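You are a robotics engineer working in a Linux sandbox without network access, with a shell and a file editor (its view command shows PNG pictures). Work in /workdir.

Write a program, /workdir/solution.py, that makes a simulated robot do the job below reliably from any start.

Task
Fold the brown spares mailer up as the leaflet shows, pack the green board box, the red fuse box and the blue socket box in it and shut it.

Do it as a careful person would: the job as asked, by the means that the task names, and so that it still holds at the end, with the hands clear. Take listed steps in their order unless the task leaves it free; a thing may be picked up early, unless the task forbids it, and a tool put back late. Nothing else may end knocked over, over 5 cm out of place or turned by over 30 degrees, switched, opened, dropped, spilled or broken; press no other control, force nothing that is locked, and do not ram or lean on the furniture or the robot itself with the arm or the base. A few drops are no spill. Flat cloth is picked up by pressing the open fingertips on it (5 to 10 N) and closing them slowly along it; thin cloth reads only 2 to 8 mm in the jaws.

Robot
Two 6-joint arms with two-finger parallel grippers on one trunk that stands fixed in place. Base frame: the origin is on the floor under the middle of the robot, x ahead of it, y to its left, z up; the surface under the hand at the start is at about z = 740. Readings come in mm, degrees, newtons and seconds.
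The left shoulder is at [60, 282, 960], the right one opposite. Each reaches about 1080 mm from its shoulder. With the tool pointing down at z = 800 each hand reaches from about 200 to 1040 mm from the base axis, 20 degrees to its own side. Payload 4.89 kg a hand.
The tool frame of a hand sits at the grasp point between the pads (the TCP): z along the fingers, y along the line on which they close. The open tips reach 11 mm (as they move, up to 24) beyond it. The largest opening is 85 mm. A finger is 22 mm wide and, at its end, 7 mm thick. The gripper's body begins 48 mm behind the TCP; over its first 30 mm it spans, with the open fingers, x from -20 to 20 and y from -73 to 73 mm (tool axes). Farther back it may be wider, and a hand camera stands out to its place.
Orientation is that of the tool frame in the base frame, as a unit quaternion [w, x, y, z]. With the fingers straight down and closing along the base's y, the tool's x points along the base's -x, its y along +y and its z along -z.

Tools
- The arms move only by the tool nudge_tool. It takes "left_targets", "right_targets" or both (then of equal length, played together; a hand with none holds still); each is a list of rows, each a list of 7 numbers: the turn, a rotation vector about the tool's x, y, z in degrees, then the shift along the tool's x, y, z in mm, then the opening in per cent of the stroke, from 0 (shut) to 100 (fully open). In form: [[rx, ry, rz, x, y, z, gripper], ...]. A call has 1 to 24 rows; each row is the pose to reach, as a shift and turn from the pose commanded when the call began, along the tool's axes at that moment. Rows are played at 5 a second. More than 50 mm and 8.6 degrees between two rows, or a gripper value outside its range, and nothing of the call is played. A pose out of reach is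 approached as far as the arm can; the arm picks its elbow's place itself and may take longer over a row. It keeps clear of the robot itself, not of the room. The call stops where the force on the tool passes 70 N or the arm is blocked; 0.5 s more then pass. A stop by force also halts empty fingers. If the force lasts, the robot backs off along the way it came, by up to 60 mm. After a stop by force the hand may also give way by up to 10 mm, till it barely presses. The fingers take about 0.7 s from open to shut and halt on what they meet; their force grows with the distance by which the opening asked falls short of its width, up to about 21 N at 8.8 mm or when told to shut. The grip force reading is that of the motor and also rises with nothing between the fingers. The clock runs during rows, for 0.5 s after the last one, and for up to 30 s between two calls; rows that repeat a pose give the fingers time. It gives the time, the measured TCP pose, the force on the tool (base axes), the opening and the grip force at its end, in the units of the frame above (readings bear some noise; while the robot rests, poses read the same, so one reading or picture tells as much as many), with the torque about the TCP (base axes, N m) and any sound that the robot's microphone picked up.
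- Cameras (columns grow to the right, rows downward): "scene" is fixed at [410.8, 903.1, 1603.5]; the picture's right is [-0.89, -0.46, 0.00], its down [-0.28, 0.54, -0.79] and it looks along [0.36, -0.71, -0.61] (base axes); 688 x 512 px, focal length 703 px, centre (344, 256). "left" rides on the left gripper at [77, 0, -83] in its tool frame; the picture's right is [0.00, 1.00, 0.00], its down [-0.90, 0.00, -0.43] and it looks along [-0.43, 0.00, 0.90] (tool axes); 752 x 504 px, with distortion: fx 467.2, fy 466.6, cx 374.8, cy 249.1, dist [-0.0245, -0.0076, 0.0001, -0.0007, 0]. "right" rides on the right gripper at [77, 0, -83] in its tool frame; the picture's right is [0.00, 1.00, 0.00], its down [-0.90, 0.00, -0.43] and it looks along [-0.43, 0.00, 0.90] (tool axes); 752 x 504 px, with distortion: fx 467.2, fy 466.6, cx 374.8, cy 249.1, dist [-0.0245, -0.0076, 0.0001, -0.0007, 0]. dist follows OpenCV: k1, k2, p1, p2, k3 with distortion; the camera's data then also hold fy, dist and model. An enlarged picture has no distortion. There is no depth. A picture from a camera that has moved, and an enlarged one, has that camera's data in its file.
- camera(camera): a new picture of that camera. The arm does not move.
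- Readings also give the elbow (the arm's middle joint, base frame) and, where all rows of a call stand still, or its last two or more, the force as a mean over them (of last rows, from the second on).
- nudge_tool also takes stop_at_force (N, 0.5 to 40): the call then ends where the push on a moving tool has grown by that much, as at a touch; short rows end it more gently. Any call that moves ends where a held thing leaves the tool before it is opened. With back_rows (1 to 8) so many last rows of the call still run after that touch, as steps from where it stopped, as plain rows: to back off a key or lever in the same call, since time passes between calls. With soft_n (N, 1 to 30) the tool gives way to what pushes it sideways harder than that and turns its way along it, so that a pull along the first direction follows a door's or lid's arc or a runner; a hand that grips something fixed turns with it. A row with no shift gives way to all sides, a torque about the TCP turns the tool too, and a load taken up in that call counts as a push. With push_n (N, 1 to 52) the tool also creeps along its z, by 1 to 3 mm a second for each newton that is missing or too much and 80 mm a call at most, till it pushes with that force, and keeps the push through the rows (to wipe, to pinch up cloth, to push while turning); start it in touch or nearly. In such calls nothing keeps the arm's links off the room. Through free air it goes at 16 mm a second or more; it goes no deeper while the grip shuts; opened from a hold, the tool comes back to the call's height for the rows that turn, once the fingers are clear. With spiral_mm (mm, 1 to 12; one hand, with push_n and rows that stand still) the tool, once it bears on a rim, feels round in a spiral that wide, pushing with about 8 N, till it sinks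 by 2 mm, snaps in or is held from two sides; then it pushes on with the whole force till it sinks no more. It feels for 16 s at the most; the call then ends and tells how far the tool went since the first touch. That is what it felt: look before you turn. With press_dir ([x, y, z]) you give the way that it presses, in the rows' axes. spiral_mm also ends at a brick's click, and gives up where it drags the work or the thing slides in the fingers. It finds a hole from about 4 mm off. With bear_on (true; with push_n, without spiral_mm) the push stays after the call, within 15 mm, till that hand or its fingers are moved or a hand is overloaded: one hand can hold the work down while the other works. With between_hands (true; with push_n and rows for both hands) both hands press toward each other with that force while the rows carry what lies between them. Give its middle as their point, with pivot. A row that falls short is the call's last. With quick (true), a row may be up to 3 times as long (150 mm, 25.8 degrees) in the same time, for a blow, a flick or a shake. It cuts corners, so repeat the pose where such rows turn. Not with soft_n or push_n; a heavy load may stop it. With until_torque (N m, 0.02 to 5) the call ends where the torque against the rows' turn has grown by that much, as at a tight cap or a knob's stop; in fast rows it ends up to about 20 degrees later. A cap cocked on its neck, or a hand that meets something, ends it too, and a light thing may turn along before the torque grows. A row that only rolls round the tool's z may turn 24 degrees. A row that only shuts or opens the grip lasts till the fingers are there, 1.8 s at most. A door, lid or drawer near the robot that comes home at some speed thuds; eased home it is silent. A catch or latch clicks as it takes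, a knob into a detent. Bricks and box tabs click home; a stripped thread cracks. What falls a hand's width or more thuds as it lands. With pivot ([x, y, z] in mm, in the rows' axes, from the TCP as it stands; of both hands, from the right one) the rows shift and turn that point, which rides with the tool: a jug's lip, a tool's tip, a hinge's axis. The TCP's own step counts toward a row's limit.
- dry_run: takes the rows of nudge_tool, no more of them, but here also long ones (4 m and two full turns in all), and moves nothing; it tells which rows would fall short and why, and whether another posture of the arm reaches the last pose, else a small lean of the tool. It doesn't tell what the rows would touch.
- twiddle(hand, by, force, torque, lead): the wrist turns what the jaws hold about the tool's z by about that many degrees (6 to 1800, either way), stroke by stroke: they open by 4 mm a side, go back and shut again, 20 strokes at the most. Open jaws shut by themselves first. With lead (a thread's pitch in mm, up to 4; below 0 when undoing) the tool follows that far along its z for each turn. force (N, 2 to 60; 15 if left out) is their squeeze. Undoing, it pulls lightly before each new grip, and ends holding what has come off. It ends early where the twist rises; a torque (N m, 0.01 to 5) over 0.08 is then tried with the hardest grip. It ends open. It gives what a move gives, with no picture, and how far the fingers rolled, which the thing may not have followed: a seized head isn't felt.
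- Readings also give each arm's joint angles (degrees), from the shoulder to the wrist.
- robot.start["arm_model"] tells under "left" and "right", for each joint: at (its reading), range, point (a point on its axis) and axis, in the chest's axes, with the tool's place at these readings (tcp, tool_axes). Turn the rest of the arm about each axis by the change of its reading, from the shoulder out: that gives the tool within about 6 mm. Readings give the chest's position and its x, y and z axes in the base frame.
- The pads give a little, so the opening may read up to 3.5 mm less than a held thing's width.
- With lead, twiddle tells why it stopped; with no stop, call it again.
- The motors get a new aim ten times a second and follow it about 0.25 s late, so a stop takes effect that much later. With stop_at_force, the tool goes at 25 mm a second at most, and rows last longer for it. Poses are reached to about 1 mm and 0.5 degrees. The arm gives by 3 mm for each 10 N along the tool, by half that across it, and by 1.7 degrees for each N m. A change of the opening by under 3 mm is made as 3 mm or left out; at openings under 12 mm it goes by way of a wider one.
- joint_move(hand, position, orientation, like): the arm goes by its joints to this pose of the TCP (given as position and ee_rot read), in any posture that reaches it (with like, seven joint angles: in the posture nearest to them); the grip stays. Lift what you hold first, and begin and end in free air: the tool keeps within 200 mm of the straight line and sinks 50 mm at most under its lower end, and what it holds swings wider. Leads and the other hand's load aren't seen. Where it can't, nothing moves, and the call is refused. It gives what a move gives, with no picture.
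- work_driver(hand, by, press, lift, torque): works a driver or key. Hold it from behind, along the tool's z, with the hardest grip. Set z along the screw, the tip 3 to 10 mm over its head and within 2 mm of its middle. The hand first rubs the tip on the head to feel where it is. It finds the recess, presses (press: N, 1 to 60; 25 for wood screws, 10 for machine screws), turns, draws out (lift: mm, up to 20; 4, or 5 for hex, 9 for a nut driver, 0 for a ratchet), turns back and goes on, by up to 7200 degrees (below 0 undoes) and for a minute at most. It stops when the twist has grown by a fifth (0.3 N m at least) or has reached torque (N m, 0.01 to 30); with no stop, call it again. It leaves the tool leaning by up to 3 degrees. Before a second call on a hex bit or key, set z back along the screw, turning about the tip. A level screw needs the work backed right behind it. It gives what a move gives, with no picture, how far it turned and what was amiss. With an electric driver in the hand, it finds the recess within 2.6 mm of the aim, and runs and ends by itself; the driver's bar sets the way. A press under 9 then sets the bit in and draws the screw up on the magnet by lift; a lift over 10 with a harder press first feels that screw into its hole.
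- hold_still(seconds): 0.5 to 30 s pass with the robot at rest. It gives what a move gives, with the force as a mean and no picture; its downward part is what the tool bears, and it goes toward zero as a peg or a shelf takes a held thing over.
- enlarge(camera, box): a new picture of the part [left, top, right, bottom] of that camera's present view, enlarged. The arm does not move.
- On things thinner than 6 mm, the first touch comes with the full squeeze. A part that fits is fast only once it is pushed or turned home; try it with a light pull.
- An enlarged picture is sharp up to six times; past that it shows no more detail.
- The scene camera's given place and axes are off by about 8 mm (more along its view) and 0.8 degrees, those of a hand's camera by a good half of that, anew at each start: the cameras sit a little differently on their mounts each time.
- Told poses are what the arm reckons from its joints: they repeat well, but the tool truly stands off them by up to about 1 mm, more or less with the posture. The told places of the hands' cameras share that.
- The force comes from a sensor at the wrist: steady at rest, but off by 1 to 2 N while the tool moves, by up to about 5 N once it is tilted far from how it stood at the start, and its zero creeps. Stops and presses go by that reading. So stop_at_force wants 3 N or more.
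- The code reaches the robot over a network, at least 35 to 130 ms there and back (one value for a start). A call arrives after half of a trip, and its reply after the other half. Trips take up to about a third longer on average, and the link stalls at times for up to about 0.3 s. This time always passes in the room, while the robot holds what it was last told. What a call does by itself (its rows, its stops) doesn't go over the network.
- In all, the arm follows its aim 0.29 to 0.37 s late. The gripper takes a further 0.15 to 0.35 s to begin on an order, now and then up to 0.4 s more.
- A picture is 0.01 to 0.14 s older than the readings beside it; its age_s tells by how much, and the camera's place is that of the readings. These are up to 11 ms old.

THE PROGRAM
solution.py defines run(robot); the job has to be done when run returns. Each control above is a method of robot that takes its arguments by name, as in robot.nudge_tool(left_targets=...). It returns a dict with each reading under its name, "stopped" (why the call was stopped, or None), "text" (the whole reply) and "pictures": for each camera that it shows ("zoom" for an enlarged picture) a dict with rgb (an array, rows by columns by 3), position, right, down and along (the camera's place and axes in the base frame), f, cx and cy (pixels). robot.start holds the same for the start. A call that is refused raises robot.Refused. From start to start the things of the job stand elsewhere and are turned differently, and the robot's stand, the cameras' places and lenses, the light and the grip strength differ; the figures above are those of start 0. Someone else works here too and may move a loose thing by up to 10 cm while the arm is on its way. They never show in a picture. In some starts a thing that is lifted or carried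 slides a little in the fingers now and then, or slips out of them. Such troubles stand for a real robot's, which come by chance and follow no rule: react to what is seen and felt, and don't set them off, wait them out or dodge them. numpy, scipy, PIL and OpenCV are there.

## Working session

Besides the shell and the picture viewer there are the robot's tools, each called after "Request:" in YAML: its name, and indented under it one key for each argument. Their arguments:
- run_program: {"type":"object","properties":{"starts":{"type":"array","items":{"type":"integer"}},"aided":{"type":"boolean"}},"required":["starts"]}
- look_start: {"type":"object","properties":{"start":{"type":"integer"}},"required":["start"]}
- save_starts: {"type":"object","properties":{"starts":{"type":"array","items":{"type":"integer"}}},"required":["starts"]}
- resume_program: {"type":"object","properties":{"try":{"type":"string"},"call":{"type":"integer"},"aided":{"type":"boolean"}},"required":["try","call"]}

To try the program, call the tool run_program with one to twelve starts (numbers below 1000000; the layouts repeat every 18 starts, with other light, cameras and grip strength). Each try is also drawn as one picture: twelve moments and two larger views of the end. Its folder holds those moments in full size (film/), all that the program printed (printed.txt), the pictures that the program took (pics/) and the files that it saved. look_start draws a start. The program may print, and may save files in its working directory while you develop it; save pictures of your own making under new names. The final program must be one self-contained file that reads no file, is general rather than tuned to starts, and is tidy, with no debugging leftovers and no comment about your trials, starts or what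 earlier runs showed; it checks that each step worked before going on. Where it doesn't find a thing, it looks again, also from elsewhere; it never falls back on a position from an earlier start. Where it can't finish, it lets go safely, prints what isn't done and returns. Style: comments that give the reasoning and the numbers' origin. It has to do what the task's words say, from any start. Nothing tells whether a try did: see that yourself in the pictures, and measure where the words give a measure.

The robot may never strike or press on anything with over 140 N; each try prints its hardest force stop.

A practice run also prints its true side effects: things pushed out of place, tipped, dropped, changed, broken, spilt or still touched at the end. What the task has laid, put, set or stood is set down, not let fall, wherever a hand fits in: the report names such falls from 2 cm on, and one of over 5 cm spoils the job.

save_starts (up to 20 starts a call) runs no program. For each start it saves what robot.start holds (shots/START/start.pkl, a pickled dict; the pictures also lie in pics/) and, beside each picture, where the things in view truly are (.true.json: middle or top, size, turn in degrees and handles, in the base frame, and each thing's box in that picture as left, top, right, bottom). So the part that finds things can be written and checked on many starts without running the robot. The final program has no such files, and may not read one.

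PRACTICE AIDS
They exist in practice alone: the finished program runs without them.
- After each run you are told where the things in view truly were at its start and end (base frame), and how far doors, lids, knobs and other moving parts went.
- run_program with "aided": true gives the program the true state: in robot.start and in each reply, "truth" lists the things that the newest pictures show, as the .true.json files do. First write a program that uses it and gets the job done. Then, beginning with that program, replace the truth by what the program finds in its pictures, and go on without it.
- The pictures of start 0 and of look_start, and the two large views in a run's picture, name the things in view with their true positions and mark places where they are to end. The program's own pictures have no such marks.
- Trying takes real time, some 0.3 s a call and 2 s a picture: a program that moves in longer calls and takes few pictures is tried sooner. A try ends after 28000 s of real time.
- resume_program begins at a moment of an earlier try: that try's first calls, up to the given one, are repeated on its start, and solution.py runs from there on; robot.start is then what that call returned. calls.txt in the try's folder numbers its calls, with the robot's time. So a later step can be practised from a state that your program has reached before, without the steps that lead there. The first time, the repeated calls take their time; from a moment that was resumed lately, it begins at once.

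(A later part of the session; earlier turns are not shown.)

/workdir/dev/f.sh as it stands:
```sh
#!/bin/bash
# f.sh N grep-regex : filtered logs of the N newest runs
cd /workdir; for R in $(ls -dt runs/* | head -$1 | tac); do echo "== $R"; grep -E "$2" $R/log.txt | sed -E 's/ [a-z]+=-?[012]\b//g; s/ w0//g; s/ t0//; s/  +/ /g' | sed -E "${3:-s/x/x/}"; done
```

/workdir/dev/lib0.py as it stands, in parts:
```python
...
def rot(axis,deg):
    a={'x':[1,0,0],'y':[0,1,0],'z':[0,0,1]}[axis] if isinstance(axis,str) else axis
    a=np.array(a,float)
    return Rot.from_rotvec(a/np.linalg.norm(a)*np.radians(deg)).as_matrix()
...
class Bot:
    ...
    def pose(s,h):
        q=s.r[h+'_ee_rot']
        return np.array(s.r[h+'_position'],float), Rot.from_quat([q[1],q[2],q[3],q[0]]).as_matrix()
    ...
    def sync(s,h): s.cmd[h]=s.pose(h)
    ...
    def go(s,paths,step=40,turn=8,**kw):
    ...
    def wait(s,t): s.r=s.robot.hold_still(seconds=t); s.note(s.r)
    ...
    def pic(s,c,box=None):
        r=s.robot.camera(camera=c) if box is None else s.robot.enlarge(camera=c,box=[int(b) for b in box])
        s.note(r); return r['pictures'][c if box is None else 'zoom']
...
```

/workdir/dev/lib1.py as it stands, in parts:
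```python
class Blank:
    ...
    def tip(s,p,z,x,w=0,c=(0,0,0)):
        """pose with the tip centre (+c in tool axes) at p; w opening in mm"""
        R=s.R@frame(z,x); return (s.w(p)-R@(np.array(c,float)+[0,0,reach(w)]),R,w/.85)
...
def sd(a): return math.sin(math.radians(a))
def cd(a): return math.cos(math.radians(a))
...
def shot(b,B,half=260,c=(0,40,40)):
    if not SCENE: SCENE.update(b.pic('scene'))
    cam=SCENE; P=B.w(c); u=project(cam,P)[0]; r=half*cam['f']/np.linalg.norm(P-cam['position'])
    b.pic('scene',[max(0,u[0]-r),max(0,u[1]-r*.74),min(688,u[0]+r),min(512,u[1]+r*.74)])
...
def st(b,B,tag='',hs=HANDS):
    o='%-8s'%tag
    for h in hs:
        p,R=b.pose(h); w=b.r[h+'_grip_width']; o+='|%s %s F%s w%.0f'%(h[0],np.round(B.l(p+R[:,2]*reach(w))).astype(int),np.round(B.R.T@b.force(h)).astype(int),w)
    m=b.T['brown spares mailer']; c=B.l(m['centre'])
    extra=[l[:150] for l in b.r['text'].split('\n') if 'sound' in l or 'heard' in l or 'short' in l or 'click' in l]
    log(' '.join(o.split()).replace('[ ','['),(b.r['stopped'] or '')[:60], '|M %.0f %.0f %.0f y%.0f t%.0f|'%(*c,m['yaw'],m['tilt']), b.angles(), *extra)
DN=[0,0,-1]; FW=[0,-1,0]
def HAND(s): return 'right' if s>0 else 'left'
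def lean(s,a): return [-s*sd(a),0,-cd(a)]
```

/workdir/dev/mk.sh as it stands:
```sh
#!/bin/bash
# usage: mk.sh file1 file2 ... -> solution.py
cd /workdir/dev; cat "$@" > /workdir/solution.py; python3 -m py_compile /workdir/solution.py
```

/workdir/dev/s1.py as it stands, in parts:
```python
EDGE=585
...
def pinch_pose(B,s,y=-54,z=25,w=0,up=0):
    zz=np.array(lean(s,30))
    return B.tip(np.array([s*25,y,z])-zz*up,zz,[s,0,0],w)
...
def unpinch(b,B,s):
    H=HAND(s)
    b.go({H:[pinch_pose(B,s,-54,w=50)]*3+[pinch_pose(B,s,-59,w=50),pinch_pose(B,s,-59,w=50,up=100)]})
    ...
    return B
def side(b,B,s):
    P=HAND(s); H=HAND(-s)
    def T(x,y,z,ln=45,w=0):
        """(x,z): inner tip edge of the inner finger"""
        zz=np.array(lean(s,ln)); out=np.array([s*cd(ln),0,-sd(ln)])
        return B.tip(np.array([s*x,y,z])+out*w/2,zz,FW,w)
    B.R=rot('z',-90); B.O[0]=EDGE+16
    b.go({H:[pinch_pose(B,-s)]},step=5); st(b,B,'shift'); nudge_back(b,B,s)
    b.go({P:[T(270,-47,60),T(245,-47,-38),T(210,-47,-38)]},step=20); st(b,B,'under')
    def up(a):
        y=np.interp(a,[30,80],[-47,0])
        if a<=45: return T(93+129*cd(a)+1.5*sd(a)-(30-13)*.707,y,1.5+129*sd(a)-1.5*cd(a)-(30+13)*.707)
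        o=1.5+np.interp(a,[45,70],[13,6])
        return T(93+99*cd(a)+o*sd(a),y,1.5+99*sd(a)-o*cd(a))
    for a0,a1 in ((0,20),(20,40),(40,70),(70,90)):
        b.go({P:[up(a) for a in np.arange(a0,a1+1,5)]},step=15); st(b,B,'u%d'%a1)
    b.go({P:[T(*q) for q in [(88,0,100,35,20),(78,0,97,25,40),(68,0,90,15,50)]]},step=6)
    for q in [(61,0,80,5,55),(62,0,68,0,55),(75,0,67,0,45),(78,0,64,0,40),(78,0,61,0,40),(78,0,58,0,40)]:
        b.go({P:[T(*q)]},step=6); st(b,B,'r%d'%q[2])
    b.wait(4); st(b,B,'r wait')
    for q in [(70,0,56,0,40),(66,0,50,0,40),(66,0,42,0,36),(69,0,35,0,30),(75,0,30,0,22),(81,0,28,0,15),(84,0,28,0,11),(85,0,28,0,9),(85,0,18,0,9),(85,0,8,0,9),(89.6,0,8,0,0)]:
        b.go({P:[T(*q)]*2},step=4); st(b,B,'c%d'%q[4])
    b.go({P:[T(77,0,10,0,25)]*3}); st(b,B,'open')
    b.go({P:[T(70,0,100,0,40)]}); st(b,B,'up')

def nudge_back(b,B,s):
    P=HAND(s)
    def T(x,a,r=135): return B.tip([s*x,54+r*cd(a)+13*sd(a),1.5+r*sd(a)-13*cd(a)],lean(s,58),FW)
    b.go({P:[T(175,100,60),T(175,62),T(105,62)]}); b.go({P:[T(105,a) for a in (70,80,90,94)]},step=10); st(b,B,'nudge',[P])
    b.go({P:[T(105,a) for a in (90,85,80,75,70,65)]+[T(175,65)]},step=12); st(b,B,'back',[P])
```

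Request:
resume_program:
  try: "022_start18"
  call: 88
  aided: true

```text
start 18: the program ran to its end; ended at 253 s after 14 calls; force stops 0; side effects: none; picture: runs/025_start18/film.png
truly, at the start (base frame, mm): brown spares mailer middle [733.0, 28.0, 741.0], turned -97.0 degrees; green board box middle [936.0, 244.0, 748.0], turned 158.0 degrees; brown spares mailer inside top [737.0, 27.0, 743.0], turned -97.0 degrees; red fuse box middle [762.0, -258.0, 748.0], turned -60.0 degrees; blue socket box middle [898.0, -198.0, 748.0], turned -15.0 degrees; brown spares mailer right front ear middle [637.0, -75.0, 741.0], turned to -0.0 degrees (shut 90.0, open 0.0); brown spares mailer right inner wall middle [709.0, -162.0, 741.0], turned to 0.0 degrees (shut 90.0, open 0.0); brown spares mailer right wall top middle [713.0, -129.0, 741.0], turned to 0.0 degrees (shut 90.0, open 0.0); brown spares mailer right outer wall middle [718.0, -96.0, 741.0], turned to -0.0 degrees (shut 90.0, open 0.0); brown spares mailer front wall middle [650.0, 38.0, 741.0], turned to 0.0 degrees (shut 90.0, open 0.0); brown spares mailer left front ear middle [665.0, 151.0, 741.0], turned to -0.0 degrees (shut 90.0, open 0.0); brown spares mailer left inner wall middle [758.0, 217.0, 741.0], turned to 0.0 degrees (shut 90.0, open 0.0); brown spares mailer left wall top middle [753.0, 184.0, 741.0], turned to 0.0 degrees (shut 90.0, open 0.0); brown spares mailer right back ear middle [801.0, -96.0, 741.0], turned to 0.0 degrees (shut 90.0, open 0.0); brown spares mailer left outer wall middle [749.0, 151.0, 741.0], turned to -0.0 degrees (shut 90.0, open 0.0); brown spares mailer left back ear middle [830.0, 130.0, 741.0], turned to 0.0 degrees (shut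 90.0, open 0.0)
truly, at the end (base frame, mm): brown spares mailer middle [600.0, 4.0, 741.0], turned -91.0 degrees; green board box middle [936.0, 244.0, 748.0], turned 158.0 degrees; brown spares mailer inside top [604.0, 4.0, 743.0], turned -91.0 degrees; brown spares mailer left inner wall middle [601.0, 90.0, 774.0], turned to 100.6 degrees (shut 90.0, open 0.0); brown spares mailer left outer wall middle [601.0, 97.0, 772.0], turned to 89.6 degrees (shut 90.0, open 0.0); brown spares mailer left wall top middle [601.0, 94.0, 803.0], turned to 78.6 degrees (shut 90.0, open 0.0); brown spares mailer left back ear middle [631.0, 94.0, 771.0], turned to 89.5 degrees (shut 90.0, open 0.0); brown spares mailer left front ear middle [570.0, 94.0, 771.0], turned to 89.5 degrees (shut 90.0, open 0.0); brown spares mailer right back ear middle [630.0, -90.0, 771.0], turned to 82.1 degrees (shut 90.0, open 0.0); brown spares mailer right lid wing middle [655.0, -101.0, 855.0], turned to 0.0 degrees (shut 90.0, open 0.0); brown spares mailer back wall middle [654.0, 3.0, 772.0], turned to 89.8 degrees (shut 90.0, open 0.0); brown spares mailer left lid wing middle [656.0, 108.0, 855.0], turned to 0.0 degrees (shut 90.0, open 0.0); brown spares mailer front wall middle [546.0, 4.0, 772.0], turned to 89.2 degrees (shut 90.0, open 0.0); brown spares mailer lid middle [656.0, 3.0, 855.0], turned to -1.1 degrees (shut 90.0, open 0.0); brown spares mailer right outer wall middle [599.0, -120.0, 742.0], turned to 0.2 degrees (shut 90.0, open 0.0); brown spares mailer right front ear middle [569.0, -86.0, 771.0], turned to 88.4 degrees (shut 90.0, open 0.0)
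truly, parts that move: brown spares mailer right front ear turns from 90 (shut) to 0 (open) degrees: -0 at the start, -0 to 88.4 on the way, 88.4 at the end; brown spares mailer right inner wall turns from 90 (shut) to 0 (open) degrees: 0 at the start, 0 to 0.8 on the way, 0.8 at the end; brown spares mailer right wall top turns from 90 (shut) to 0 (open) degrees: 0 at the start, -0.3 to 0 on the way, -0.3 at the end; brown spares mailer right outer wall turns from 90 (shut) to 0 (open) degrees: -0 at the start, -0 to 0.2 on the way, 0.2 at the end; brown spares mailer front wall turns from 90 (shut) to 0 (open) degrees: 0 at the start, 0 to 90.2 on the way, 89.2 at the end; brown spares mailer left front ear turns from 90 (shut) to 0 (open) degrees: -0 at the start, -0 to 90.1 on the way, 89.5 at the end; brown spares mailer left inner wall turns from 90 (shut) to 0 (open) degrees: 0 at the start, 0 to 112.4 on the way, 100.6 at the end; brown spares mailer left wall top turns from 90 (shut) to 0 (open) degrees: 0 at the start, 0 to 81.1 on the way, 78.6 at the end
```

```bash
cd /workdir; dev/f.sh 1 . 
```

```text
== runs/025_start18
start |l [-90 0 28] F[2 0 0] w10|r [24 -54 25] F[0 -2 0] w3 |M 0 0 2 y-90| bw=81 fw=90 lbe=90 lfe=90 liw=112 low=90 lwt=68 rbe=82 rfe=88
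close |l [-90 1 28] F[1 0 0] w9|r [24 -54 25] F[1 -1 0] w3 |M 0 1 2 y-90| bw=81 fw=90 lbe=90 lfe=90 liw=112 low=90 lwt=68 rbe=82 rfe=88
unp |l [-90 1 28] F[0 0 0] w9|r [75 -59 112] F[1 -1 0] w50 |M 0 0 2 y-90| bw=82 fw=90 lbe=90 lfe=90 liw=112 low=90 lwt=68 rbe=82 rfe=88
pushed |l [-90 0 28] F[-1 -2 0] w10|r [61 61 45] F[2 -1 -1] |M -0 -3 2 y-92| bw=90 fw=89 lbe=90 lfe=90 liw=112 low=90 lwt=68 rbe=82
off |l [-90 0 28] F[0 0 0] w10|r [61 90 45] F[1 -4 -2] |M -0 -1 2 y-91| bw=90 fw=89 lbe=90 lfe=90 liw=112 low=90 lwt=68 rbe=82
drag24 |l [-90 0 28] F[-1 -2 9] w9 |M -0 -1 1 y-91| bw=90 fw=89 lbe=90 lfe=90 liw=112 low=90 lwt=68 rbe=82
drag20 |l [-90 0 28] F[-2 -5 18] w9 |M -0 -1 1 y-91| bw=90 fw=89 lbe=90 lfe=90 liw=112 low=90 lwt=68 rbe=82
drag16 |l [-90 1 26] F[-2 -6 22] w10 |M -0 -1 1 y-91| bw=90 fw=89 lbe=90 lfe=90 liw=102 low=90 lwt=79 rbe=82
drag12 |l [-90 1 23] F[-2 -5 23] w10 |M -0 -1 2 y-91| bw=90 fw=89 lbe=90 lfe=90 liw=101 low=90 lwt=80 rbe=82 heard: click, click
drag8 |l [-90 2 19] F[-2 -4 23] w10 |M -0 -1 2 y-91| bw=90 fw=89 lbe=90 lfe=90 liw=101 low=90 lwt=80 rbe=82
drag4 |l [-90 2 15] F[-1 -1 24] w10 |M -0 -1 2 y-91| bw=90 fw=89 lbe=90 lfe=90 liw=100 low=90 lwt=80 rbe=82
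open |l [-90 0 10] F[0 0 0] w25|r [61 90 45] F[1 -4 -1] |M -0 -1 1 y-91| bw=90 fw=89 lbe=90 lfe=90 liw=101 low=90 lwt=79 rbe=82
```

```bash
cd /workdir
cd /workdir/dev; python3 - <<'E'
s=open('s1.py').read()
i=s.index('def side('); j=s.index('def nudge_back')
new='''def Tp(B,s,x,y,z,ln=45,w=0):
    """(x,z): inner tip edge of the inner finger"""
    zz=np.array(lean(s,ln)); out=np.array([s*cd(ln),0,-sd(ln)])
    return B.tip(np.array([s*x,y,z])+out*w/2,zz,FW,w)
def side(b,B,s,first,press=True):
    P=HAND(s); H=HAND(-s)
    def T(*a): return Tp(B,s,*a)
    if first:
        B.R=rot('z',-90); B.O[0]=EDGE+16
        b.go({H:[pinch_pose(B,-s)]},step=5); st(b,B,'shift'); nudge_back(b,B,s)
    b.go({P:[T(270,-47,60),T(245,-47,-38),T(210,-47,-38)]},step=20); st(b,B,'under')
    def up(a):
        y=np.interp(a,[30,80],[-47,-8])
        if a<=45: return T(93+129*cd(a)+1.5*sd(a)-(30-13)*.707,y,1.5+129*sd(a)-1.5*cd(a)-(30+13)*.707)
        o=1.5+np.interp(a,[45,70],[13,6])
        return T(93+99*cd(a)+o*sd(a),y,1.5+99*sd(a)-o*cd(a))
    for a0,a1 in ((0,40),(40,90)):
        b.go({P:[up(a) for a in np.arange(a0,a1+1,5)]},step=15); st(b,B,'u%d'%a1)
    Y=-8
    b.go({P:[T(x,Y,*q) for x,*q in [(88,100,35,20),(78,97,25,40),(68,90,15,50),(61,80,5,55),(62,68,0,55)]]},step=6); st(b,B,'flat')
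    if press:
        b.go({P:[T(x,Y,*q) for x,*q in [(75,67,0,45),(78,64,0,40),(78,61,0,40)]]},step=6); b.wait(4); st(b,B,'pressed')
    for x,*q in [(66,56,0,45),(64,46,0,42),(69,35,0,30),(75,32,0,22),(81,32,0,15)]:
        b.go({P:[T(x,Y,*q)]*2},step=5); st(b,B,'c%d'%q[2],[P])
    b.go({P:[T(89.6,Y,32,0,0)]*4},step=5); st(b,B,'shut',[P])
    if first:
        unpinch(b,B,-s)
        def bk(x,y,z,az=30,ln=58): return B.tip([-s*x,y,z],[s*sd(ln)*cd(az),-sd(ln)*sd(az),-cd(ln)],[-s*sd(az),-cd(az),0])
        b.go({H:[B.tip([-s*200,-40,120],lean(-s,45),FW),bk(220,110,90),bk(120,100,45),bk(60,90,45)]})
        b.go({H:[bk(60,60,45)]},step=3); b.wait(2); st(b,B,'upright',[P])
        b.go({H:[bk(60,90,45),bk(120,100,45),bk(220,110,90)]})
    for z in (22,16,10):
        b.go({P:[T(89.6,Y,z,0,0)]},step=2); st(b,B,'drag%d'%z,[P])
    b.go({P:[T(89.6,Y,17,0,0)]},step=2); st(b,B,'ease',[P])

'''
open('s1.py','w').write(s[:i]+new+s[j:])
E
cat > m.py <<'E'
def run(robot):
    b=Bot(robot); b.grip['right']=0; b.pic('scene'); B=Blank(b)
    side(b,B,-1,True,False); b.pic('scene'); side(b,B,1,False,False)
    b.go({'right':[Tp(B,1,77,-8,17,0,25)]*3+[Tp(B,1,77,-8,100,0,25)]}); st(b,B,'open')
E
./mk.sh lib0.py lib1.py s1.py m.py
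```

```text
(no output)
```

Request:
resume_program:
  try: "020_start18"
  call: 62
  aided: true

```text
start 18: the program ran to its end; ended at 263 s after 40 calls; force stops 0; side effects: wj mailer left side is still touched; wj mailer left inner is still touched; picture: runs/026_start18/film.png
truly, at the start (base frame, mm): brown spares mailer middle [733.0, 28.0, 741.0], turned -97.0 degrees; green board box middle [936.0, 244.0, 748.0], turned 158.0 degrees; brown spares mailer inside top [737.0, 27.0, 743.0], turned -97.0 degrees; red fuse box middle [762.0, -258.0, 748.0], turned -60.0 degrees; blue socket box middle [898.0, -198.0, 748.0], turned -15.0 degrees; brown spares mailer right front ear middle [637.0, -75.0, 741.0], turned to -0.0 degrees (shut 90.0, open 0.0); brown spares mailer right inner wall middle [709.0, -162.0, 741.0], turned to 0.0 degrees (shut 90.0, open 0.0); brown spares mailer right wall top middle [713.0, -129.0, 741.0], turned to 0.0 degrees (shut 90.0, open 0.0); brown spares mailer right outer wall middle [718.0, -96.0, 741.0], turned to -0.0 degrees (shut 90.0, open 0.0); brown spares mailer front wall middle [650.0, 38.0, 741.0], turned to 0.0 degrees (shut 90.0, open 0.0); brown spares mailer left front ear middle [665.0, 151.0, 741.0], turned to -0.0 degrees (shut 90.0, open 0.0); brown spares mailer left inner wall middle [758.0, 217.0, 741.0], turned to 0.0 degrees (shut 90.0, open 0.0); brown spares mailer left wall top middle [753.0, 184.0, 741.0], turned to 0.0 degrees (shut 90.0, open 0.0); brown spares mailer right back ear middle [801.0, -96.0, 741.0], turned to 0.0 degrees (shut 90.0, open 0.0); brown spares mailer left outer wall middle [749.0, 151.0, 741.0], turned to -0.0 degrees (shut 90.0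, open 0.0); brown spares mailer left back ear middle [830.0, 130.0, 741.0], turned to 0.0 degrees (shut 90.0, open 0.0)
truly, at the end (base frame, mm): brown spares mailer middle [601.0, 4.0, 742.0], turned -90.0 degrees; green board box middle [936.0, 244.0, 748.0], turned 158.0 degrees; brown spares mailer inside top [605.0, 4.0, 743.0], turned -90.0 degrees; red fuse box middle [762.0, -258.0, 748.0], turned -60.0 degrees; blue socket box middle [898.0, -198.0, 748.0], turned -15.0 degrees; brown spares mailer left inner wall middle [601.0, 92.0, 775.0], turned to 112.4 degrees (shut 90.0, open 0.0); brown spares mailer left outer wall middle [601.0, 98.0, 772.0], turned to 90.1 degrees (shut 90.0, open 0.0); brown spares mailer left front ear middle [570.0, 95.0, 771.0], turned to 89.6 degrees (shut 90.0, open 0.0); brown spares mailer left back ear middle [635.0, 95.0, 774.0], turned to 89.6 degrees (shut 90.0, open 0.0); brown spares mailer right inner wall middle [601.0, -100.0, 810.0], turned to 55.1 degrees (shut 90.0, open 0.0); brown spares mailer right lid wing middle [669.0, -100.0, 855.0], turned to 0.0 degrees (shut 90.0, open 0.0); brown spares mailer right wall top middle [601.0, -127.0, 793.0], turned to 46.4 degrees (shut 90.0, open 0.0); brown spares mailer right front ear middle [570.0, -86.0, 772.0], turned to 88.5 degrees (shut 90.0, open 0.0); brown spares mailer right back ear middle [635.0, -89.0, 774.0], turned to 82.3 degrees (shut 90.0, open 0.0); brown spares mailer right outer wall middle [601.0, -108.0, 766.0], turned to 50.5 degrees (shut 90.0, open 0.0); brown spares mailer left lid wing middle [669.0, 109.0, 854.0], turned to 1.0 degrees (shut 90.0, open 0.0)
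truly, parts that move: brown spares mailer right front ear turns from 90 (shut) to 0 (open) degrees: -0 at the start, -0 to 89.4 on the way, 88.5 at the end; brown spares mailer right inner wall turns from 90 (shut) to 0 (open) degrees: 0 at the start, 0 to 94.3 on the way, 55.1 at the end; brown spares mailer right wall top turns from 90 (shut) to 0 (open) degrees: 0 at the start, -0.3 to 84.3 on the way, 46.4 at the end; brown spares mailer right outer wall turns from 90 (shut) to 0 (open) degrees: -0 at the start, -0 to 89.1 on the way, 50.5 at the end; brown spares mailer front wall turns from 90 (shut) to 0 (open) degrees: 0 at the start, 0 to 90.2 on the way, 89.5 at the end; brown spares mailer left front ear turns from 90 (shut) to 0 (open) degrees: -0 at the start, -0 to 90 on the way, 89.6 at the end; brown spares mailer left inner wall turns from 90 (shut) to 0 (open) degrees: 0 at the start, 0 to 120.4 on the way, 112.4 at the end; brown spares mailer left wall top turns from 90 (shut) to 0 (open) degrees: 0 at the start, 0 to 70.9 on the way, 67.6 at the end
```

```bash
cd /workdir; dev/f.sh 1 . 's/ (lbe|lfe|rbe|rfe)=(89|90)//g'
```

```text
== runs/026_start18
shift |l [-165 -5 55] F[3 0 -3]|r [26 -54 25] F[1 -1 0] w3 |M 2 1 2 y-90| bw=72 fw=90 lbe=83 rbe=82 rfe=88
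nudge |l [-106 57 137] F[3 1 -4] |M 1 1 2 y-90| bw=93 fw=90 lbe=83 rbe=82 rfe=88
back |l [-175 122 118] F[3 0 -4] |M 1 1 2 y-90| bw=80 fw=90 lbe=83 rbe=82 rfe=88
under |l [-210 -47 -38] F[2 0 -3]|r [25 -54 25] F[1 -1 0] w3 |M 1 1 2 y-90| bw=78 fw=90 lbe=83 rbe=82 rfe=88
u40 |l [-182 -39 53] F[1 0 -4]|r [25 -54 25] F[2 0 1] w3 |M 2 1 2 y-91| bw=78 fw=90 lbe=83 liw=8 low=31 lwt=9 rbe=82 rfe=88
u90 |l [-101 -8 100] F[1 0 -3]|r [25 -54 25] F[2 -1 0] w3 |M 2 1 2 y-90| bw=77 fw=90 lbe=87 liw=6 low=82 lwt=7 rbe=82 rfe=88
flat |l [-90 -8 69] F[1 -1 4] w56|r [25 -54 25] F[1 -1 0] w3 |M 2 1 2 y-90| bw=78 fw=90 liw=16 low=87 lwt=71 rbe=82 rfe=88
c45 |l [-88 -8 58] F[1 -1 5] w46 |M 2 1 2 y-90| bw=78 fw=90 lbe=88 liw=44 low=85 lwt=69 rbe=82 rfe=88
c42 |l [-86 -8 47] F[0 -1 3] w43 |M 2 1 2 y-90| bw=78 fw=90 liw=61 low=88 lwt=69 rbe=82 rfe=88
c30 |l [-84 -8 37] F[2 -1 4] w30 |M 1 1 2 y-90| bw=78 fw=90 liw=84 low=88 lwt=66 rbe=82 rfe=88
c22 |l [-86 -8 33] F[3 0 3] w23 |M 1 1 2 y-90| bw=78 fw=90 liw=98 low=89 lwt=63 rbe=82 rfe=88
c15 |l [-87 -9 32] F[5 -1 0] w16 |M 0 0 2 y-90| bw=79 fw=90 liw=107 low=89 lwt=61 rbe=82 rfe=88
shut |l [-90 -8 32] F[4 0 0] w9 |M 1 -0 2 y-90| bw=80 fw=90 liw=120 low=90 lwt=59 rbe=82 rfe=88
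upright |l [-91 -10 31] F[-3 -4 1] w10 |M -1 -7 2 y-94| bw=81 fw=90 liw=119 low=90 lwt=60 rbe=82
drag22 |l [-90 -8 31] F[-2 -6 23] w9 |M 0 0 1 y-90| bw=81 fw=90 liw=119 low=90 lwt=61
drag16 |l [-90 -7 29] F[-2 -5 30] w9 |M 0 0 1 y-90| bw=81 fw=90 liw=116 low=90 lwt=63
drag10 |l [-90 -6 23] F[-2 -4 31] w9 |M 0 0 1 y-90| bw=81 fw=90 liw=115 low=90 lwt=65
ease |l [-90 -6 22] F[1 3 12] w9 |M 0 0 2 y-90| bw=81 fw=90 liw=114 low=90 lwt=66
under |l [-90 -6 22] F[2 3 12] w9|r [210 -47 -38] F[2 -2 0] |M 0 0 2 y-90| bw=82 fw=90 liw=114 low=90 lwt=66
u40 |l [-91 -6 22] F[0 3 12] w9|r [181 -40 53] F[2 -2 0] |M 0 1 3 y-90 t1| bw=82 fw=90 liw=114 low=90 lwt=66 riw=8 row=30 rwt=9
u90 |l [-91 -7 22] F[0 2 11] w9|r [101 -9 101] F[3 -2 -1] |M 0 1 2 y-90| liw=114 low=90 lwt=66 rbe=88 riw=6 row=83 rwt=7
flat |l [-90 -7 22] F[1 2 10] w9|r [90 -8 69] F[0 1 2] w56 |M 0 0 2 y-90| liw=113 low=90 lwt=67 riw=12 row=88 rwt=74
c45 |r [89 -8 58] F[-1 -1 6] w45 |M 0 0 1 y-90| liw=113 low=90 lwt=67 riw=28 row=84 rwt=79
c42 |r [86 -8 46] F[0 0 2] w42 |M 0 0 2 y-90| liw=113 low=90 lwt=67 riw=46 row=88 rwt=81
c30 |r [84 -8 36] F[0 0 4] w31 |M 0 0 2 y-90| liw=113 low=90 lwt=67 riw=61 row=88 rwt=84
c22 |r [86 -8 32] F[-2 1 2] w22 |M 0 0 1 y-90| liw=113 low=90 lwt=67 riw=75 row=89 rwt=84
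c15 |r [88 -8 31] F[-3 0 0] w16 |M 0 0 2 y-90| liw=113 low=90 lwt=67 riw=85 row=89 rwt=82
shut |r [88 -8 32] F[-4 -1 0] w15 |M 0 0 2 y-90| liw=113 low=90 lwt=67 riw=91 row=89 rwt=78
drag22 |r [88 -8 32] F[-1 -7 23] w15 |M 0 0 1 y-90| liw=113 low=90 lwt=67 riw=92 row=89 rwt=78
drag16 |r [88 -7 29] F[-2 -5 30] w15 |M 0 0 1 y-90| liw=113 low=90 lwt=67 riw=92 row=89 rwt=78
drag10 |r [88 -6 25] F[-2 -5 32] w16 |M 0 0 1 y-90| liw=113 low=90 lwt=67 riw=93 row=89 rwt=77
ease |r [88 -6 24] F[-5 1 17] w16 |M 0 0 1 y-90| liw=113 low=90 lwt=67 riw=94 row=89 rwt=76
open |l [-90 -7 22] F[2 1 11] w9|r [90 -8 100] F[0 0 0] w25 |M 1 -0 2 y-90| liw=112 low=90 lwt=68 rbe=82 rfe=88 riw=55 row=50 rwt=46
```

```bash
cd /workdir/dev; python3 - <<'E'
s=open('s1.py').read()
i=s.index('def side('); j=s.index('def nudge_back')
new='''def ear_pose(B,s,zc,w=0,up=0,yc=0,ln=35):
    u=np.array([0,sd(ln),-cd(ln)])
    return B.tip(np.array([s*90.5,yc,zc])+u*(18.5-up),u,FW,w)
def hold_ears(b,B,s):
    H=HAND(s)
    b.go({H:[ear_pose(B,s,41,40,up=90),ear_pose(B,s,41,40,up=50)]}); b.go({H:[ear_pose(B,s,41,40)]},step=15)
    b.go({H:[ear_pose(B,s,41,0)]*4}); st(b,B,'ears',[H])
    for z in (35,29,23):
        b.go({H:[ear_pose(B,s,z,0)]},step=2); st(b,B,'down%d'%z,[H])
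    b.go({H:[ear_pose(B,s,25,0)]},step=2); st(b,B,'ease',[H])
def side(b,B,s):
    P=HAND(s); H=HAND(-s)
    def T(*a): return Tp(B,s,*a)
    b.go({P:[T(270,-47,60),T(245,-47,-38),T(210,-47,-38)]},step=20); st(b,B,'under')
    def up(a):
        y=np.interp(a,[30,80],[-47,-8])
        if a<=45: return T(93+129*cd(a)+1.5*sd(a)-(30-13)*.707,y,1.5+129*sd(a)-1.5*cd(a)-(30+13)*.707)
        o=1.5+np.interp(a,[45,70],[13,6])
        return T(93+99*cd(a)+o*sd(a),y,1.5+99*sd(a)-o*cd(a))
    for a0,a1 in ((0,40),(40,90)):
        b.go({P:[up(a) for a in np.arange(a0,a1+1,5)]},step=15); st(b,B,'u%d'%a1)
    Y=-8
    b.go({P:[T(x,Y,*q) for x,*q in [(88,100,35,20),(78,97,25,40),(68,90,15,50),(61,80,5,55),(62,68,0,55)]]},step=6); st(b,B,'flat')
    for x,*q in [(64,56,0,48),(63,44,0,42),(62,30,0,36),(63,16,0,33),(71,16,0,25),(79,18,0,17)]:
        b.go({P:[T(x,Y,*q)]*2},step=5); st(b,B,'c%d'%q[2],[P])
    b.go({P:[T(89.6,Y,22,0,0)]*4},step=2); st(b,B,'shut')
    for z in (14,8,2):
        b.go({P:[T(89.6,Y,z,0,0)]},step=2); st(b,B,'drag%d'%z,[P])
    b.go({P:[T(89.6,Y,11,0,0)]},step=2); st(b,B,'ease',[P])

'''
open('s1.py','w').write(s[:i]+new+s[j:])
E
cat > m.py <<'E'
def run(robot):
    b=Bot(robot); b.grip['right']=0; b.pic('scene'); B=Blank(b)
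    B.R=rot('z',-90); B.O[0]=EDGE+16
    b.go({'right':[pinch_pose(B,1)]},step=5); st(b,B,'shift'); unpinch(b,B,1); st(b,B,'unp')
    hold_ears(b,B,1); side(b,B,-1)
    b.go({'right':[ear_pose(B,1,27,40)]*3+[ear_pose(B,1,27,40,up=100),Tp(B,1,200,-47,120)]}); b.pic('scene'); st(b,B,'swap')
    side(b,B,1)
    b.go({'right':[Tp(B,1,77,-8,17,0,25)]*3+[Tp(B,1,77,-8,100,0,25)]}); st(b,B,'open')
E
./mk.sh lib0.py lib1.py s1.py m.py
```

```text
(no output)
```

Request:
resume_program:
  try: "020_start18"
  call: 62
  aided: true

```text
start 18: the program ran to its end; ended at 260 s after 43 calls; force stops 0; side effects: wj mailer left side is still touched; wj mailer left inner is still touched; picture: runs/027_start18/film.png
truly, at the start (base frame, mm): brown spares mailer middle [733.0, 28.0, 741.0], turned -97.0 degrees; green board box middle [936.0, 244.0, 748.0], turned 158.0 degrees; brown spares mailer inside top [737.0, 27.0, 743.0], turned -97.0 degrees; red fuse box middle [762.0, -258.0, 748.0], turned -60.0 degrees; blue socket box middle [898.0, -198.0, 748.0], turned -15.0 degrees; brown spares mailer right front ear middle [637.0, -75.0, 741.0], turned to -0.0 degrees (shut 90.0, open 0.0); brown spares mailer right inner wall middle [709.0, -162.0, 741.0], turned to 0.0 degrees (shut 90.0, open 0.0); brown spares mailer right wall top middle [713.0, -129.0, 741.0], turned to 0.0 degrees (shut 90.0, open 0.0); brown spares mailer right outer wall middle [718.0, -96.0, 741.0], turned to -0.0 degrees (shut 90.0, open 0.0); brown spares mailer front wall middle [650.0, 38.0, 741.0], turned to 0.0 degrees (shut 90.0, open 0.0); brown spares mailer left front ear middle [665.0, 151.0, 741.0], turned to -0.0 degrees (shut 90.0, open 0.0);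 brown spares mailer left inner wall middle [758.0, 217.0, 741.0], turned to 0.0 degrees (shut 90.0, open 0.0); brown spares mailer left wall top middle [753.0, 184.0, 741.0], turned to 0.0 degrees (shut 90.0, open 0.0); brown spares mailer right back ear middle [801.0, -96.0, 741.0], turned to 0.0 degrees (shut 90.0, open 0.0); brown spares mailer left outer wall middle [749.0, 151.0, 741.0], turned to -0.0 degrees (shut 90.0, open 0.0); brown spares mailer left back ear middle [830.0, 130.0, 741.0], turned to 0.0 degrees (shut 90.0, open 0.0)
truly, at the end (base frame, mm): brown spares mailer middle [609.0, 4.0, 742.0], turned -90.0 degrees; green board box middle [936.0, 244.0, 748.0], turned 158.0 degrees; brown spares mailer inside top [613.0, 4.0, 743.0], turned -90.0 degrees; red fuse box middle [762.0, -258.0, 748.0], turned -60.0 degrees; blue socket box middle [898.0, -198.0, 748.0], turned -15.0 degrees; brown spares mailer left inner wall middle [609.0, 91.0, 774.0], turned to 99.3 degrees (shut 90.0, open 0.0); brown spares mailer left outer wall middle [609.0, 98.0, 772.0], turned to 89.9 degrees (shut 90.0, open 0.0); brown spares mailer left front ear middle [579.0, 94.0, 771.0], turned to 89.5 degrees (shut 90.0, open 0.0); brown spares mailer left wall top middle [609.0, 94.0, 803.0], turned to 81.1 degrees (shut 90.0, open 0.0); brown spares mailer left back ear middle [640.0, 94.0, 771.0], turned to 89.5 degrees (shut 90.0, open 0.0); brown spares mailer right wall top middle [610.0, -86.0, 803.0], turned to 80.7 degrees (shut 90.0, open 0.0); brown spares mailer right lid wing middle [665.0, -100.0, 855.0], turned to 0.0 degrees (shut 90.0, open 0.0); brown spares mailer right inner wall middle [610.0, -82.0, 774.0], turned to 98.5 degrees (shut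 90.0, open 0.0); brown spares mailer right outer wall middle [610.0, -89.0, 772.0], turned to 89.6 degrees (shut 90.0, open 0.0); brown spares mailer right front ear middle [579.0, -86.0, 771.0], turned to 89.5 degrees (shut 90.0, open 0.0); brown spares mailer front wall middle [555.0, 4.0, 772.0], turned to 88.9 degrees (shut 90.0, open 0.0)
truly, parts that move: brown spares mailer right front ear turns from 90 (shut) to 0 (open) degrees: -0 at the start, -0 to 90.4 on the way, 89.5 at the end; brown spares mailer right inner wall turns from 90 (shut) to 0 (open) degrees: 0 at the start, 0 to 109.5 on the way, 98.5 at the end; brown spares mailer right wall top turns from 90 (shut) to 0 (open) degrees: 0 at the start, -0.3 to 98.6 on the way, 80.7 at the end; brown spares mailer right outer wall turns from 90 (shut) to 0 (open) degrees: -0 at the start, -0 to 90.2 on the way, 89.6 at the end; brown spares mailer front wall turns from 90 (shut) to 0 (open) degrees: 0 at the start, 0 to 89.7 on the way, 88.9 at the end; brown spares mailer left front ear turns from 90 (shut) to 0 (open) degrees: -0 at the start, -0 to 89.8 on the way, 89.5 at the end; brown spares mailer left inner wall turns from 90 (shut) to 0 (open) degrees: 0 at the start, 0 to 108.5 on the way, 99.3 at the end; brown spares mailer left wall top turns from 90 (shut) to 0 (open) degrees: 0 at the start, 0 to 98.1 on the way, 81.1 at the end
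```

```bash
cd /workdir; dev/f.sh 1 . 's/ (lbe|lfe|rbe|rfe)=(89|90)//g'
```

```text
== runs/027_start18
shift |l [-165 -5 55] F[3 0 -3]|r [26 -54 25] F[1 -1 0] w3 |M 2 1 2 y-90| bw=72 fw=90 lbe=83 rbe=82 rfe=88
unp |l [-164 -5 55] F[3 0 -4]|r [75 -59 112] F[0 -1 0] w50 |M 1 1 1 y-90| fw=80 lbe=83 rbe=82 rfe=88
ears |r [91 11 25] F[2 2 1] w3 |M 0 2 2 y-90| fw=80 lbe=83 rbe=88 rfe=88
down35 |r [90 10 25] F[2 0 11] w3 |M 0 2 1 y-90| fw=80 lbe=83
down29 |r [90 10 17] F[2 0 8] w3 |M 0 5 1 y-90| fw=81 lbe=83
down23 |r [90 10 12] F[2 -1 10] w3 |M 0 6 1 y-90| fw=86 lbe=83
ease |r [91 10 12] F[1 1 6] w3 |M 0 6 1 y-90| fw=87 lbe=83
under |l [-210 -47 -38] F[2 0 -3]|r [91 10 12] F[1 2 5] w3 |M 0 6 1 y-90| bw=88 fw=87
u40 |l [-181 -38 54] F[1 0 -4]|r [91 11 12] F[2 2 6] w3 |M 0 8 3 y-91 t1| bw=88 fw=87 liw=8 low=30 lwt=9
u90 |l [-100 -7 100] F[1 0 -3]|r [91 11 11] F[2 3 5] w3 |M 0 8 2 y-91| fw=87 liw=6 low=84 lwt=6
flat |l [-89 -8 69] F[1 0 2] w56|r [91 11 11] F[2 2 5] w3 |M 1 7 1 y-90| fw=87 liw=12 low=88 lwt=74
c48 |l [-87 -8 58] F[0 -1 5] w48 |M 1 7 1 y-90| fw=87 liw=15 low=84 lwt=92
c42 |l [-84 -8 45] F[0 1 2] w43 |M 1 7 1 y-90| fw=87 liw=31 low=88 lwt=96
c36 |l [-80 -8 31] F[1 1 3] w36 |M 1 7 1 y-90| fw=87 liw=44 low=89 lwt=98
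c33 |l [-79 -8 16] F[1 0 2] w33 |M 1 7 1 y-90| bw=89 fw=87 liw=55 low=89 lwt=98
c25 |l [-83 -8 16] F[2 0 -1] w26 |M 0 7 2 y-90| fw=87 liw=62 low=89 lwt=98
c17 |l [-87 -8 18] F[2 0 0] w22 |M -3 7 3 y-90 t1| fw=87 liw=77 low=89 lwt=88 rbe=87 rfe=87
shut |l [-90 -8 21] F[0 0 -3] w9|r [91 11 11] F[2 2 5] w3 |M 0 8 4 y-90 t1| fw=87 liw=108 low=90 lwt=72
drag14 |l [-90 -8 16] F[-1 -2 6] w9 |M 0 7 1 y-90| fw=87 liw=108 low=90 lwt=73
drag8 |l [-90 -8 16] F[-3 -6 22] w9 |M 0 7 1 y-90| fw=87 liw=107 low=90 lwt=74
drag2 |l [-90 -8 15] F[-3 -8 30] w9 |M 0 7 1 y-90| fw=87 liw=100 low=90 lwt=80 heard: click, click
ease |l [-90 -7 15] F[-1 -3 9] w9 |M 0 7 1 y-90| fw=88 liw=100 low=90 lwt=81
swap |l [-89 -7 15] F[-1 -3 10] w9|r [201 -47 121] F[1 -2 0] |M 1 8 2 y-90| bw=89 fw=88 liw=100 low=90 lwt=81
under |l [-89 -7 15] F[0 0 8] w9|r [211 -47 -38] F[2 -2 0] |M 1 8 2 y-90| bw=89 fw=88 liw=100 low=90 lwt=81
u40 |l [-89 -7 15] F[-1 0 8] w9|r [181 -40 53] F[2 -3 -1] |M 1 8 3 y-90 t1| bw=89 fw=88 liw=100 low=90 lwt=81 riw=8 row=31 rwt=9
u90 |l [-89 -7 15] F[0 0 8] w10|r [101 -8 100] F[2 -2 -1] |M 1 9 2 y-90| fw=88 liw=100 low=90 lwt=81 riw=6 row=84 rwt=6
flat |l [-89 -7 15] F[0 0 8] w9|r [90 -8 69] F[0 0 2] w55 |M 1 8 2 y-90| liw=100 low=90 lwt=81 riw=12 row=88 rwt=74
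c48 |r [89 -8 57] F[1 1 4] w48 |M 1 8 2 y-90| liw=100 low=90 lwt=81 riw=12 row=85 rwt=94
c42 |r [84 -8 44] F[0 0 2] w42 |M 1 8 2 y-90| liw=100 low=90 lwt=81 riw=29 row=89 rwt=96
c36 |r [81 -8 30] F[0 0 3] w37 |M 1 8 2 y-90| fw=88 liw=100 low=90 lwt=81 riw=42 row=89 rwt=99
c33 |r [80 -8 17] F[0 0 2] w33 |M 1 8 2 y-90| fw=88 liw=100 low=90 lwt=81 riw=54 row=89 rwt=98
c25 |r [83 -8 15] F[0 0 0] w26 stopped in row 2 (right hand): the held thing left the tool; |M 1 8 2 y-90| fw=88 liw=100 low=90 lwt=81 riw=62 row=89 rwt=97
c17 |r [86 -8 18] F[-3 0 -1] w21 |M 2 9 3 y-90 t1| fw=88 liw=99 low=90 lwt=81 riw=79 row=89 rwt=86
shut |l [-89 -7 15] F[-1 0 1] w9|r [91 -8 21] F[1 0 -3] w9 |M 1 9 3 y-90 t1| fw=88 liw=99 low=90 lwt=81 riw=110 row=90 rwt=71
drag14 |r [90 -7 17] F[3 1 7] w9 |M 0 9 2 y-90| fw=88 liw=99 low=90 lwt=81 riw=109 row=90 rwt=71
drag8 |r [90 -7 17] F[4 -3 20] w9 |M 0 9 2 y-90| fw=88 liw=99 low=90 lwt=81 riw=108 row=90 rwt=72
drag2 |r [90 -7 14] F[5 -4 29] w10 |M 0 9 2 y-90| fw=88 liw=99 low=90 lwt=81 riw=100 row=90 rwt=80 heard: click, click
ease |r [90 -7 14] F[3 -1 9] w10 |M 0 9 2 y-90| fw=89 liw=99 low=90 lwt=81 riw=100 row=90 rwt=81
open |l [-89 -7 15] F[0 0 0] w10|r [89 -8 100] F[0 0 0] w26 |M 1 8 2 y-90| fw=89 liw=99 low=90 lwt=81 riw=98 row=90 rwt=81
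```

```bash
cd /workdir
tail -6 runs/027_start18/calls.txt
cd /workdir/dev; cat > s2.py <<'E'
def tuck_pose(B,s,w=0,up=0,tau=0,x=25):
    u=np.array([0,-sd(tau),cd(tau)])
    return B.tip(np.array([s*x,55,167.2])+u*(14+up),-u,[s,0,0],w)
def wing(b,B,s,top=165):
    P=HAND(s); H=HAND(-s)
    b.go({H:[tuck_pose(B,-s,50,90),tuck_pose(B,-s,50,50)]}); b.go({H:[tuck_pose(B,-s,50)]},step=15); b.go({H:[tuck_pose(B,-s,0)]*4}); st(b,B,'tuck',[H])
    def at(th,off=0,r=38,d=(0,0,0)):
        n=np.array([sd(th),-cd(th)]); q=r*np.array([cd(th),sd(th)])+n*(1.5+off+11*abs(n[1])+5*abs(n[0]))
        return B.tip(np.array([s*(82+q[0]+d[0]),55-q[1]+d[1],122+d[2]]),lean(s,58),FW)
    b.go({P:[at(0,14,d=(80,0,40)),at(0,14,d=(35,0,10)),at(0,14)]})
    for a0,a1 in ((0,40),(45,90),(95,top)):
        b.go({P:[at(a) for a in np.arange(a0,a1+1,10)]},step=10); st(b,B,'w%d'%a1,[P])
    b.wait(8)
    b.go({P:[at(a,r=40) for a in np.arange(top,69,-15)]+[at(70,r=45,d=(70,0,30))]},step=12); st(b,B,'back',[P])
def top_pose(B,s,dz,w=70):
    zz=np.array(lean(s,25))
    return B.tip(np.array([s*99,0,63.5+dz])-np.array([0,0,4.5*sd(25)]),zz,[s,0,0],w)
def vee(B,s,th,tau,D=None,r=38,x=20):
    """vertical open jaws over the ridge: front tip on the tuck, back tip on the lid"""
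    ridge=np.array([55-104.7*sd(th),62.5+104.7*cd(th)]); a=th+tau
    f=ridge+r*np.array([-sd(a),cd(a)])+1.5*np.array([-cd(a),-sd(a)])
    D=ridge[1]-f[1]; yb=ridge[0]+max(D,0)*math.tan(math.radians(th))+1.5/cd(th)
    w=min(85,yb-f[0])
    return B.tip([s*x,f[0]+w/2,f[1]],DN,[s,0,0],w)
def shut(b,B,s):
    P=HAND(s); H=HAND(-s)
    b.go({H:[top_pose(B,-s,60),top_pose(B,-s,8)]}); b.go({H:[top_pose(B,-s,-4)]},step=3); st(b,B,'top',[H])
    for a0,a1 in ((5,30),(30,90)):
        b.go({P:[tuck_pose(B,s,0,0,a) for a in np.arange(a0,a1+1,5)]}); st(b,B,'t%d'%a1)
    b.wait(3)
    b.go({P:[tuck_pose(B,s,25,0,90)]*3+[tuck_pose(B,s,25,0,55),tuck_pose(B,s,25,70,55)]}); st(b,B,'rel',[P])
    def J(y,z,w): return B.tip([s*20,y+w/2,z],DN,[s,0,0],w)
    b.go({P:[J(15,260,60)]}); b.go({P:[J(20,215,60)]}); st(b,B,'over',[P])
    for y,z,w in ((20,190,55),(17,175,52),(17,163,48),(19,152,42)):
        b.go({P:[J(y,z,w)]},step=6); st(b,B,'z%d'%z,[P])
    for th in (10,20,30,40,48,54,58,62,66):
        b.go({P:[vee(B,s,th-3,114),vee(B,s,th,114)]},step=5); st(b,B,'v%d'%th)
E
cat > m.py <<'E'
def run(robot):
    b=Bot(robot); b.grip['left']=0; b.pic('scene'); B=Blank(b); p,R=b.pose('left'); b.sync('left')
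    b.go({'right':[Tp(B,1,200,-20,160)]})
    b.go({'left':[(p+[55,0,3],R,0)]},step=8); b.go({'left':[(p+[55,0,3],R,30)]*3+[(p+[55,0,100],R,30),(p+[30,40,240],R,30)]}); b.pic('scene'); B=Blank(b); st(b,B,'slid')
    wing(b,B,1); b.go({'left':[tuck_pose(B,-1,40)]*3+[tuck_pose(B,-1,40,70),B.tip([-220,40,240],lean(-1,30),FW)]})
    b.go({'right':[B.tip([200,20,270],DN,[1,0,0])]}); b.pic('scene'); B=Blank(b)
    wing(b,B,-1); b.pic('scene'); B=Blank(b); shut(b,B,1); shot(b,B,180)
E
./mk.sh lib0.py lib1.py s1.py s2.py m.py
```

```text
100 252.4 s nudge_tool
101 253.9 s nudge_tool
102 255.2 s nudge_tool
103 256.5 s nudge_tool
104 258.2 s nudge_tool
105 260.1 s nudge_tool
```

Request:
resume_program:
  try: "027_start18"
  call: 105
  aided: true

```text
start 18: the program ran to its end; ended at 372 s after 50 calls; force stops 0; side effects: wj mailer lid is still touched; wj mailer flap is still touched; wj mailer left roll is still touched; picture: runs/028_start18/film.png
truly, at the start (base frame, mm): brown spares mailer middle [733.0, 28.0, 741.0], turned -97.0 degrees; green board box middle [936.0, 244.0, 748.0], turned 158.0 degrees; brown spares mailer inside top [737.0, 27.0, 743.0], turned -97.0 degrees; red fuse box middle [762.0, -258.0, 748.0], turned -60.0 degrees; blue socket box middle [898.0, -198.0, 748.0], turned -15.0 degrees; brown spares mailer right front ear middle [637.0, -75.0, 741.0], turned to -0.0 degrees (shut 90.0, open 0.0); brown spares mailer right inner wall middle [709.0, -162.0, 741.0], turned to 0.0 degrees (shut 90.0, open 0.0); brown spares mailer right wall top middle [713.0, -129.0, 741.0], turned to 0.0 degrees (shut 90.0, open 0.0); brown spares mailer right outer wall middle [718.0, -96.0, 741.0], turned to -0.0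 degrees (shut 90.0, open 0.0); brown spares mailer front wall middle [650.0, 38.0, 741.0], turned to 0.0 degrees (shut 90.0, open 0.0); brown spares mailer left front ear middle [665.0, 151.0, 741.0], turned to -0.0 degrees (shut 90.0, open 0.0); brown spares mailer left inner wall middle [758.0, 217.0, 741.0], turned to 0.0 degrees (shut 90.0, open 0.0); brown spares mailer left wall top middle [753.0, 184.0, 741.0], turned to 0.0 degrees (shut 90.0, open 0.0); brown spares mailer right back ear middle [801.0, -96.0, 741.0], turned to 0.0 degrees (shut 90.0, open 0.0); brown spares mailer left outer wall middle [749.0, 151.0, 741.0], turned to -0.0 degrees (shut 90.0, open 0.0); brown spares mailer left back ear middle [830.0, 130.0, 741.0], turned to 0.0 degrees (shut 90.0, open 0.0)
truly, at the end (base frame, mm): brown spares mailer middle [672.0, 3.0, 741.0], turned -90.0 degrees; green board box middle [936.0, 244.0, 748.0], turned 158.0 degrees; red fuse box middle [762.0, -258.0, 748.0], turned -60.0 degrees; blue socket box middle [898.0, -198.0, 748.0], turned -15.0 degrees; brown spares mailer lid middle [686.0, 3.0, 837.0], turned to 47.4 degrees (shut 90.0, open 0.0); brown spares mailer tuck flap middle [639.0, 2.0, 845.0], turned to 116.2 degrees (shut 90.0, open 0.0); brown spares mailer left outer wall middle [672.0, 96.0, 772.0], turned to 89.6 degrees (shut 90.0, open 0.0); brown spares mailer left front ear middle [642.0, 93.0, 771.0], turned to 89.5 degrees (shut 90.0, open 0.0); brown spares mailer right lid wing middle [671.0, -77.0, 821.0], turned to 96.2 degrees (shut 90.0, open 0.0); brown spares mailer back wall middle [726.0, 3.0, 772.0], turned to 91.2 degrees (shut 90.0, open 0.0); brown spares mailer right wall top middle [673.0, -88.0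, 803.0], turned to 80.7 degrees (shut 90.0, open 0.0); brown spares mailer front wall middle [618.0, 2.0, 772.0], turned to 89.5 degrees (shut 90.0, open 0.0); brown spares mailer right inner wall middle [673.0, -84.0, 774.0], turned to 98.5 degrees (shut 90.0, open 0.0); brown spares mailer right outer wall middle [673.0, -91.0, 772.0], turned to 89.6 degrees (shut 90.0, open 0.0); brown spares mailer right back ear middle [702.0, -87.0, 770.0], turned to 89.5 degrees (shut 90.0, open 0.0); brown spares mailer right front ear middle [642.0, -88.0, 771.0], turned to 89.5 degrees (shut 90.0, open 0.0)
truly, parts that move: brown spares mailer right front ear turns from 90 (shut) to 0 (open) degrees: -0 at the start, -0 to 90.4 on the way, 89.5 at the end; brown spares mailer right inner wall turns from 90 (shut) to 0 (open) degrees: 0 at the start, 0 to 109.5 on the way, 98.5 at the end; brown spares mailer right wall top turns from 90 (shut) to 0 (open) degrees: 0 at the start, -0.3 to 98.6 on the way, 80.7 at the end; brown spares mailer right outer wall turns from 90 (shut) to 0 (open) degrees: -0 at the start, -0 to 90.2 on the way, 89.6 at the end; brown spares mailer front wall turns from 90 (shut) to 0 (open) degrees: 0 at the start, 0 to 89.7 on the way, 89.5 at the end; brown spares mailer left front ear turns from 90 (shut) to 0 (open) degrees: -0 at the start, -0 to 89.8 on the way, 89.5 at the end; brown spares mailer left inner wall turns from 90 (shut) to 0 (open) degrees: 0 at the start, 0 to 108.5 on the way, 98 at the end; brown spares mailer left wall top turns from 90 (shut) to 0 (open) degrees: 0 at the start, 0 to 98.1 on the way, 81.2 at the end
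```

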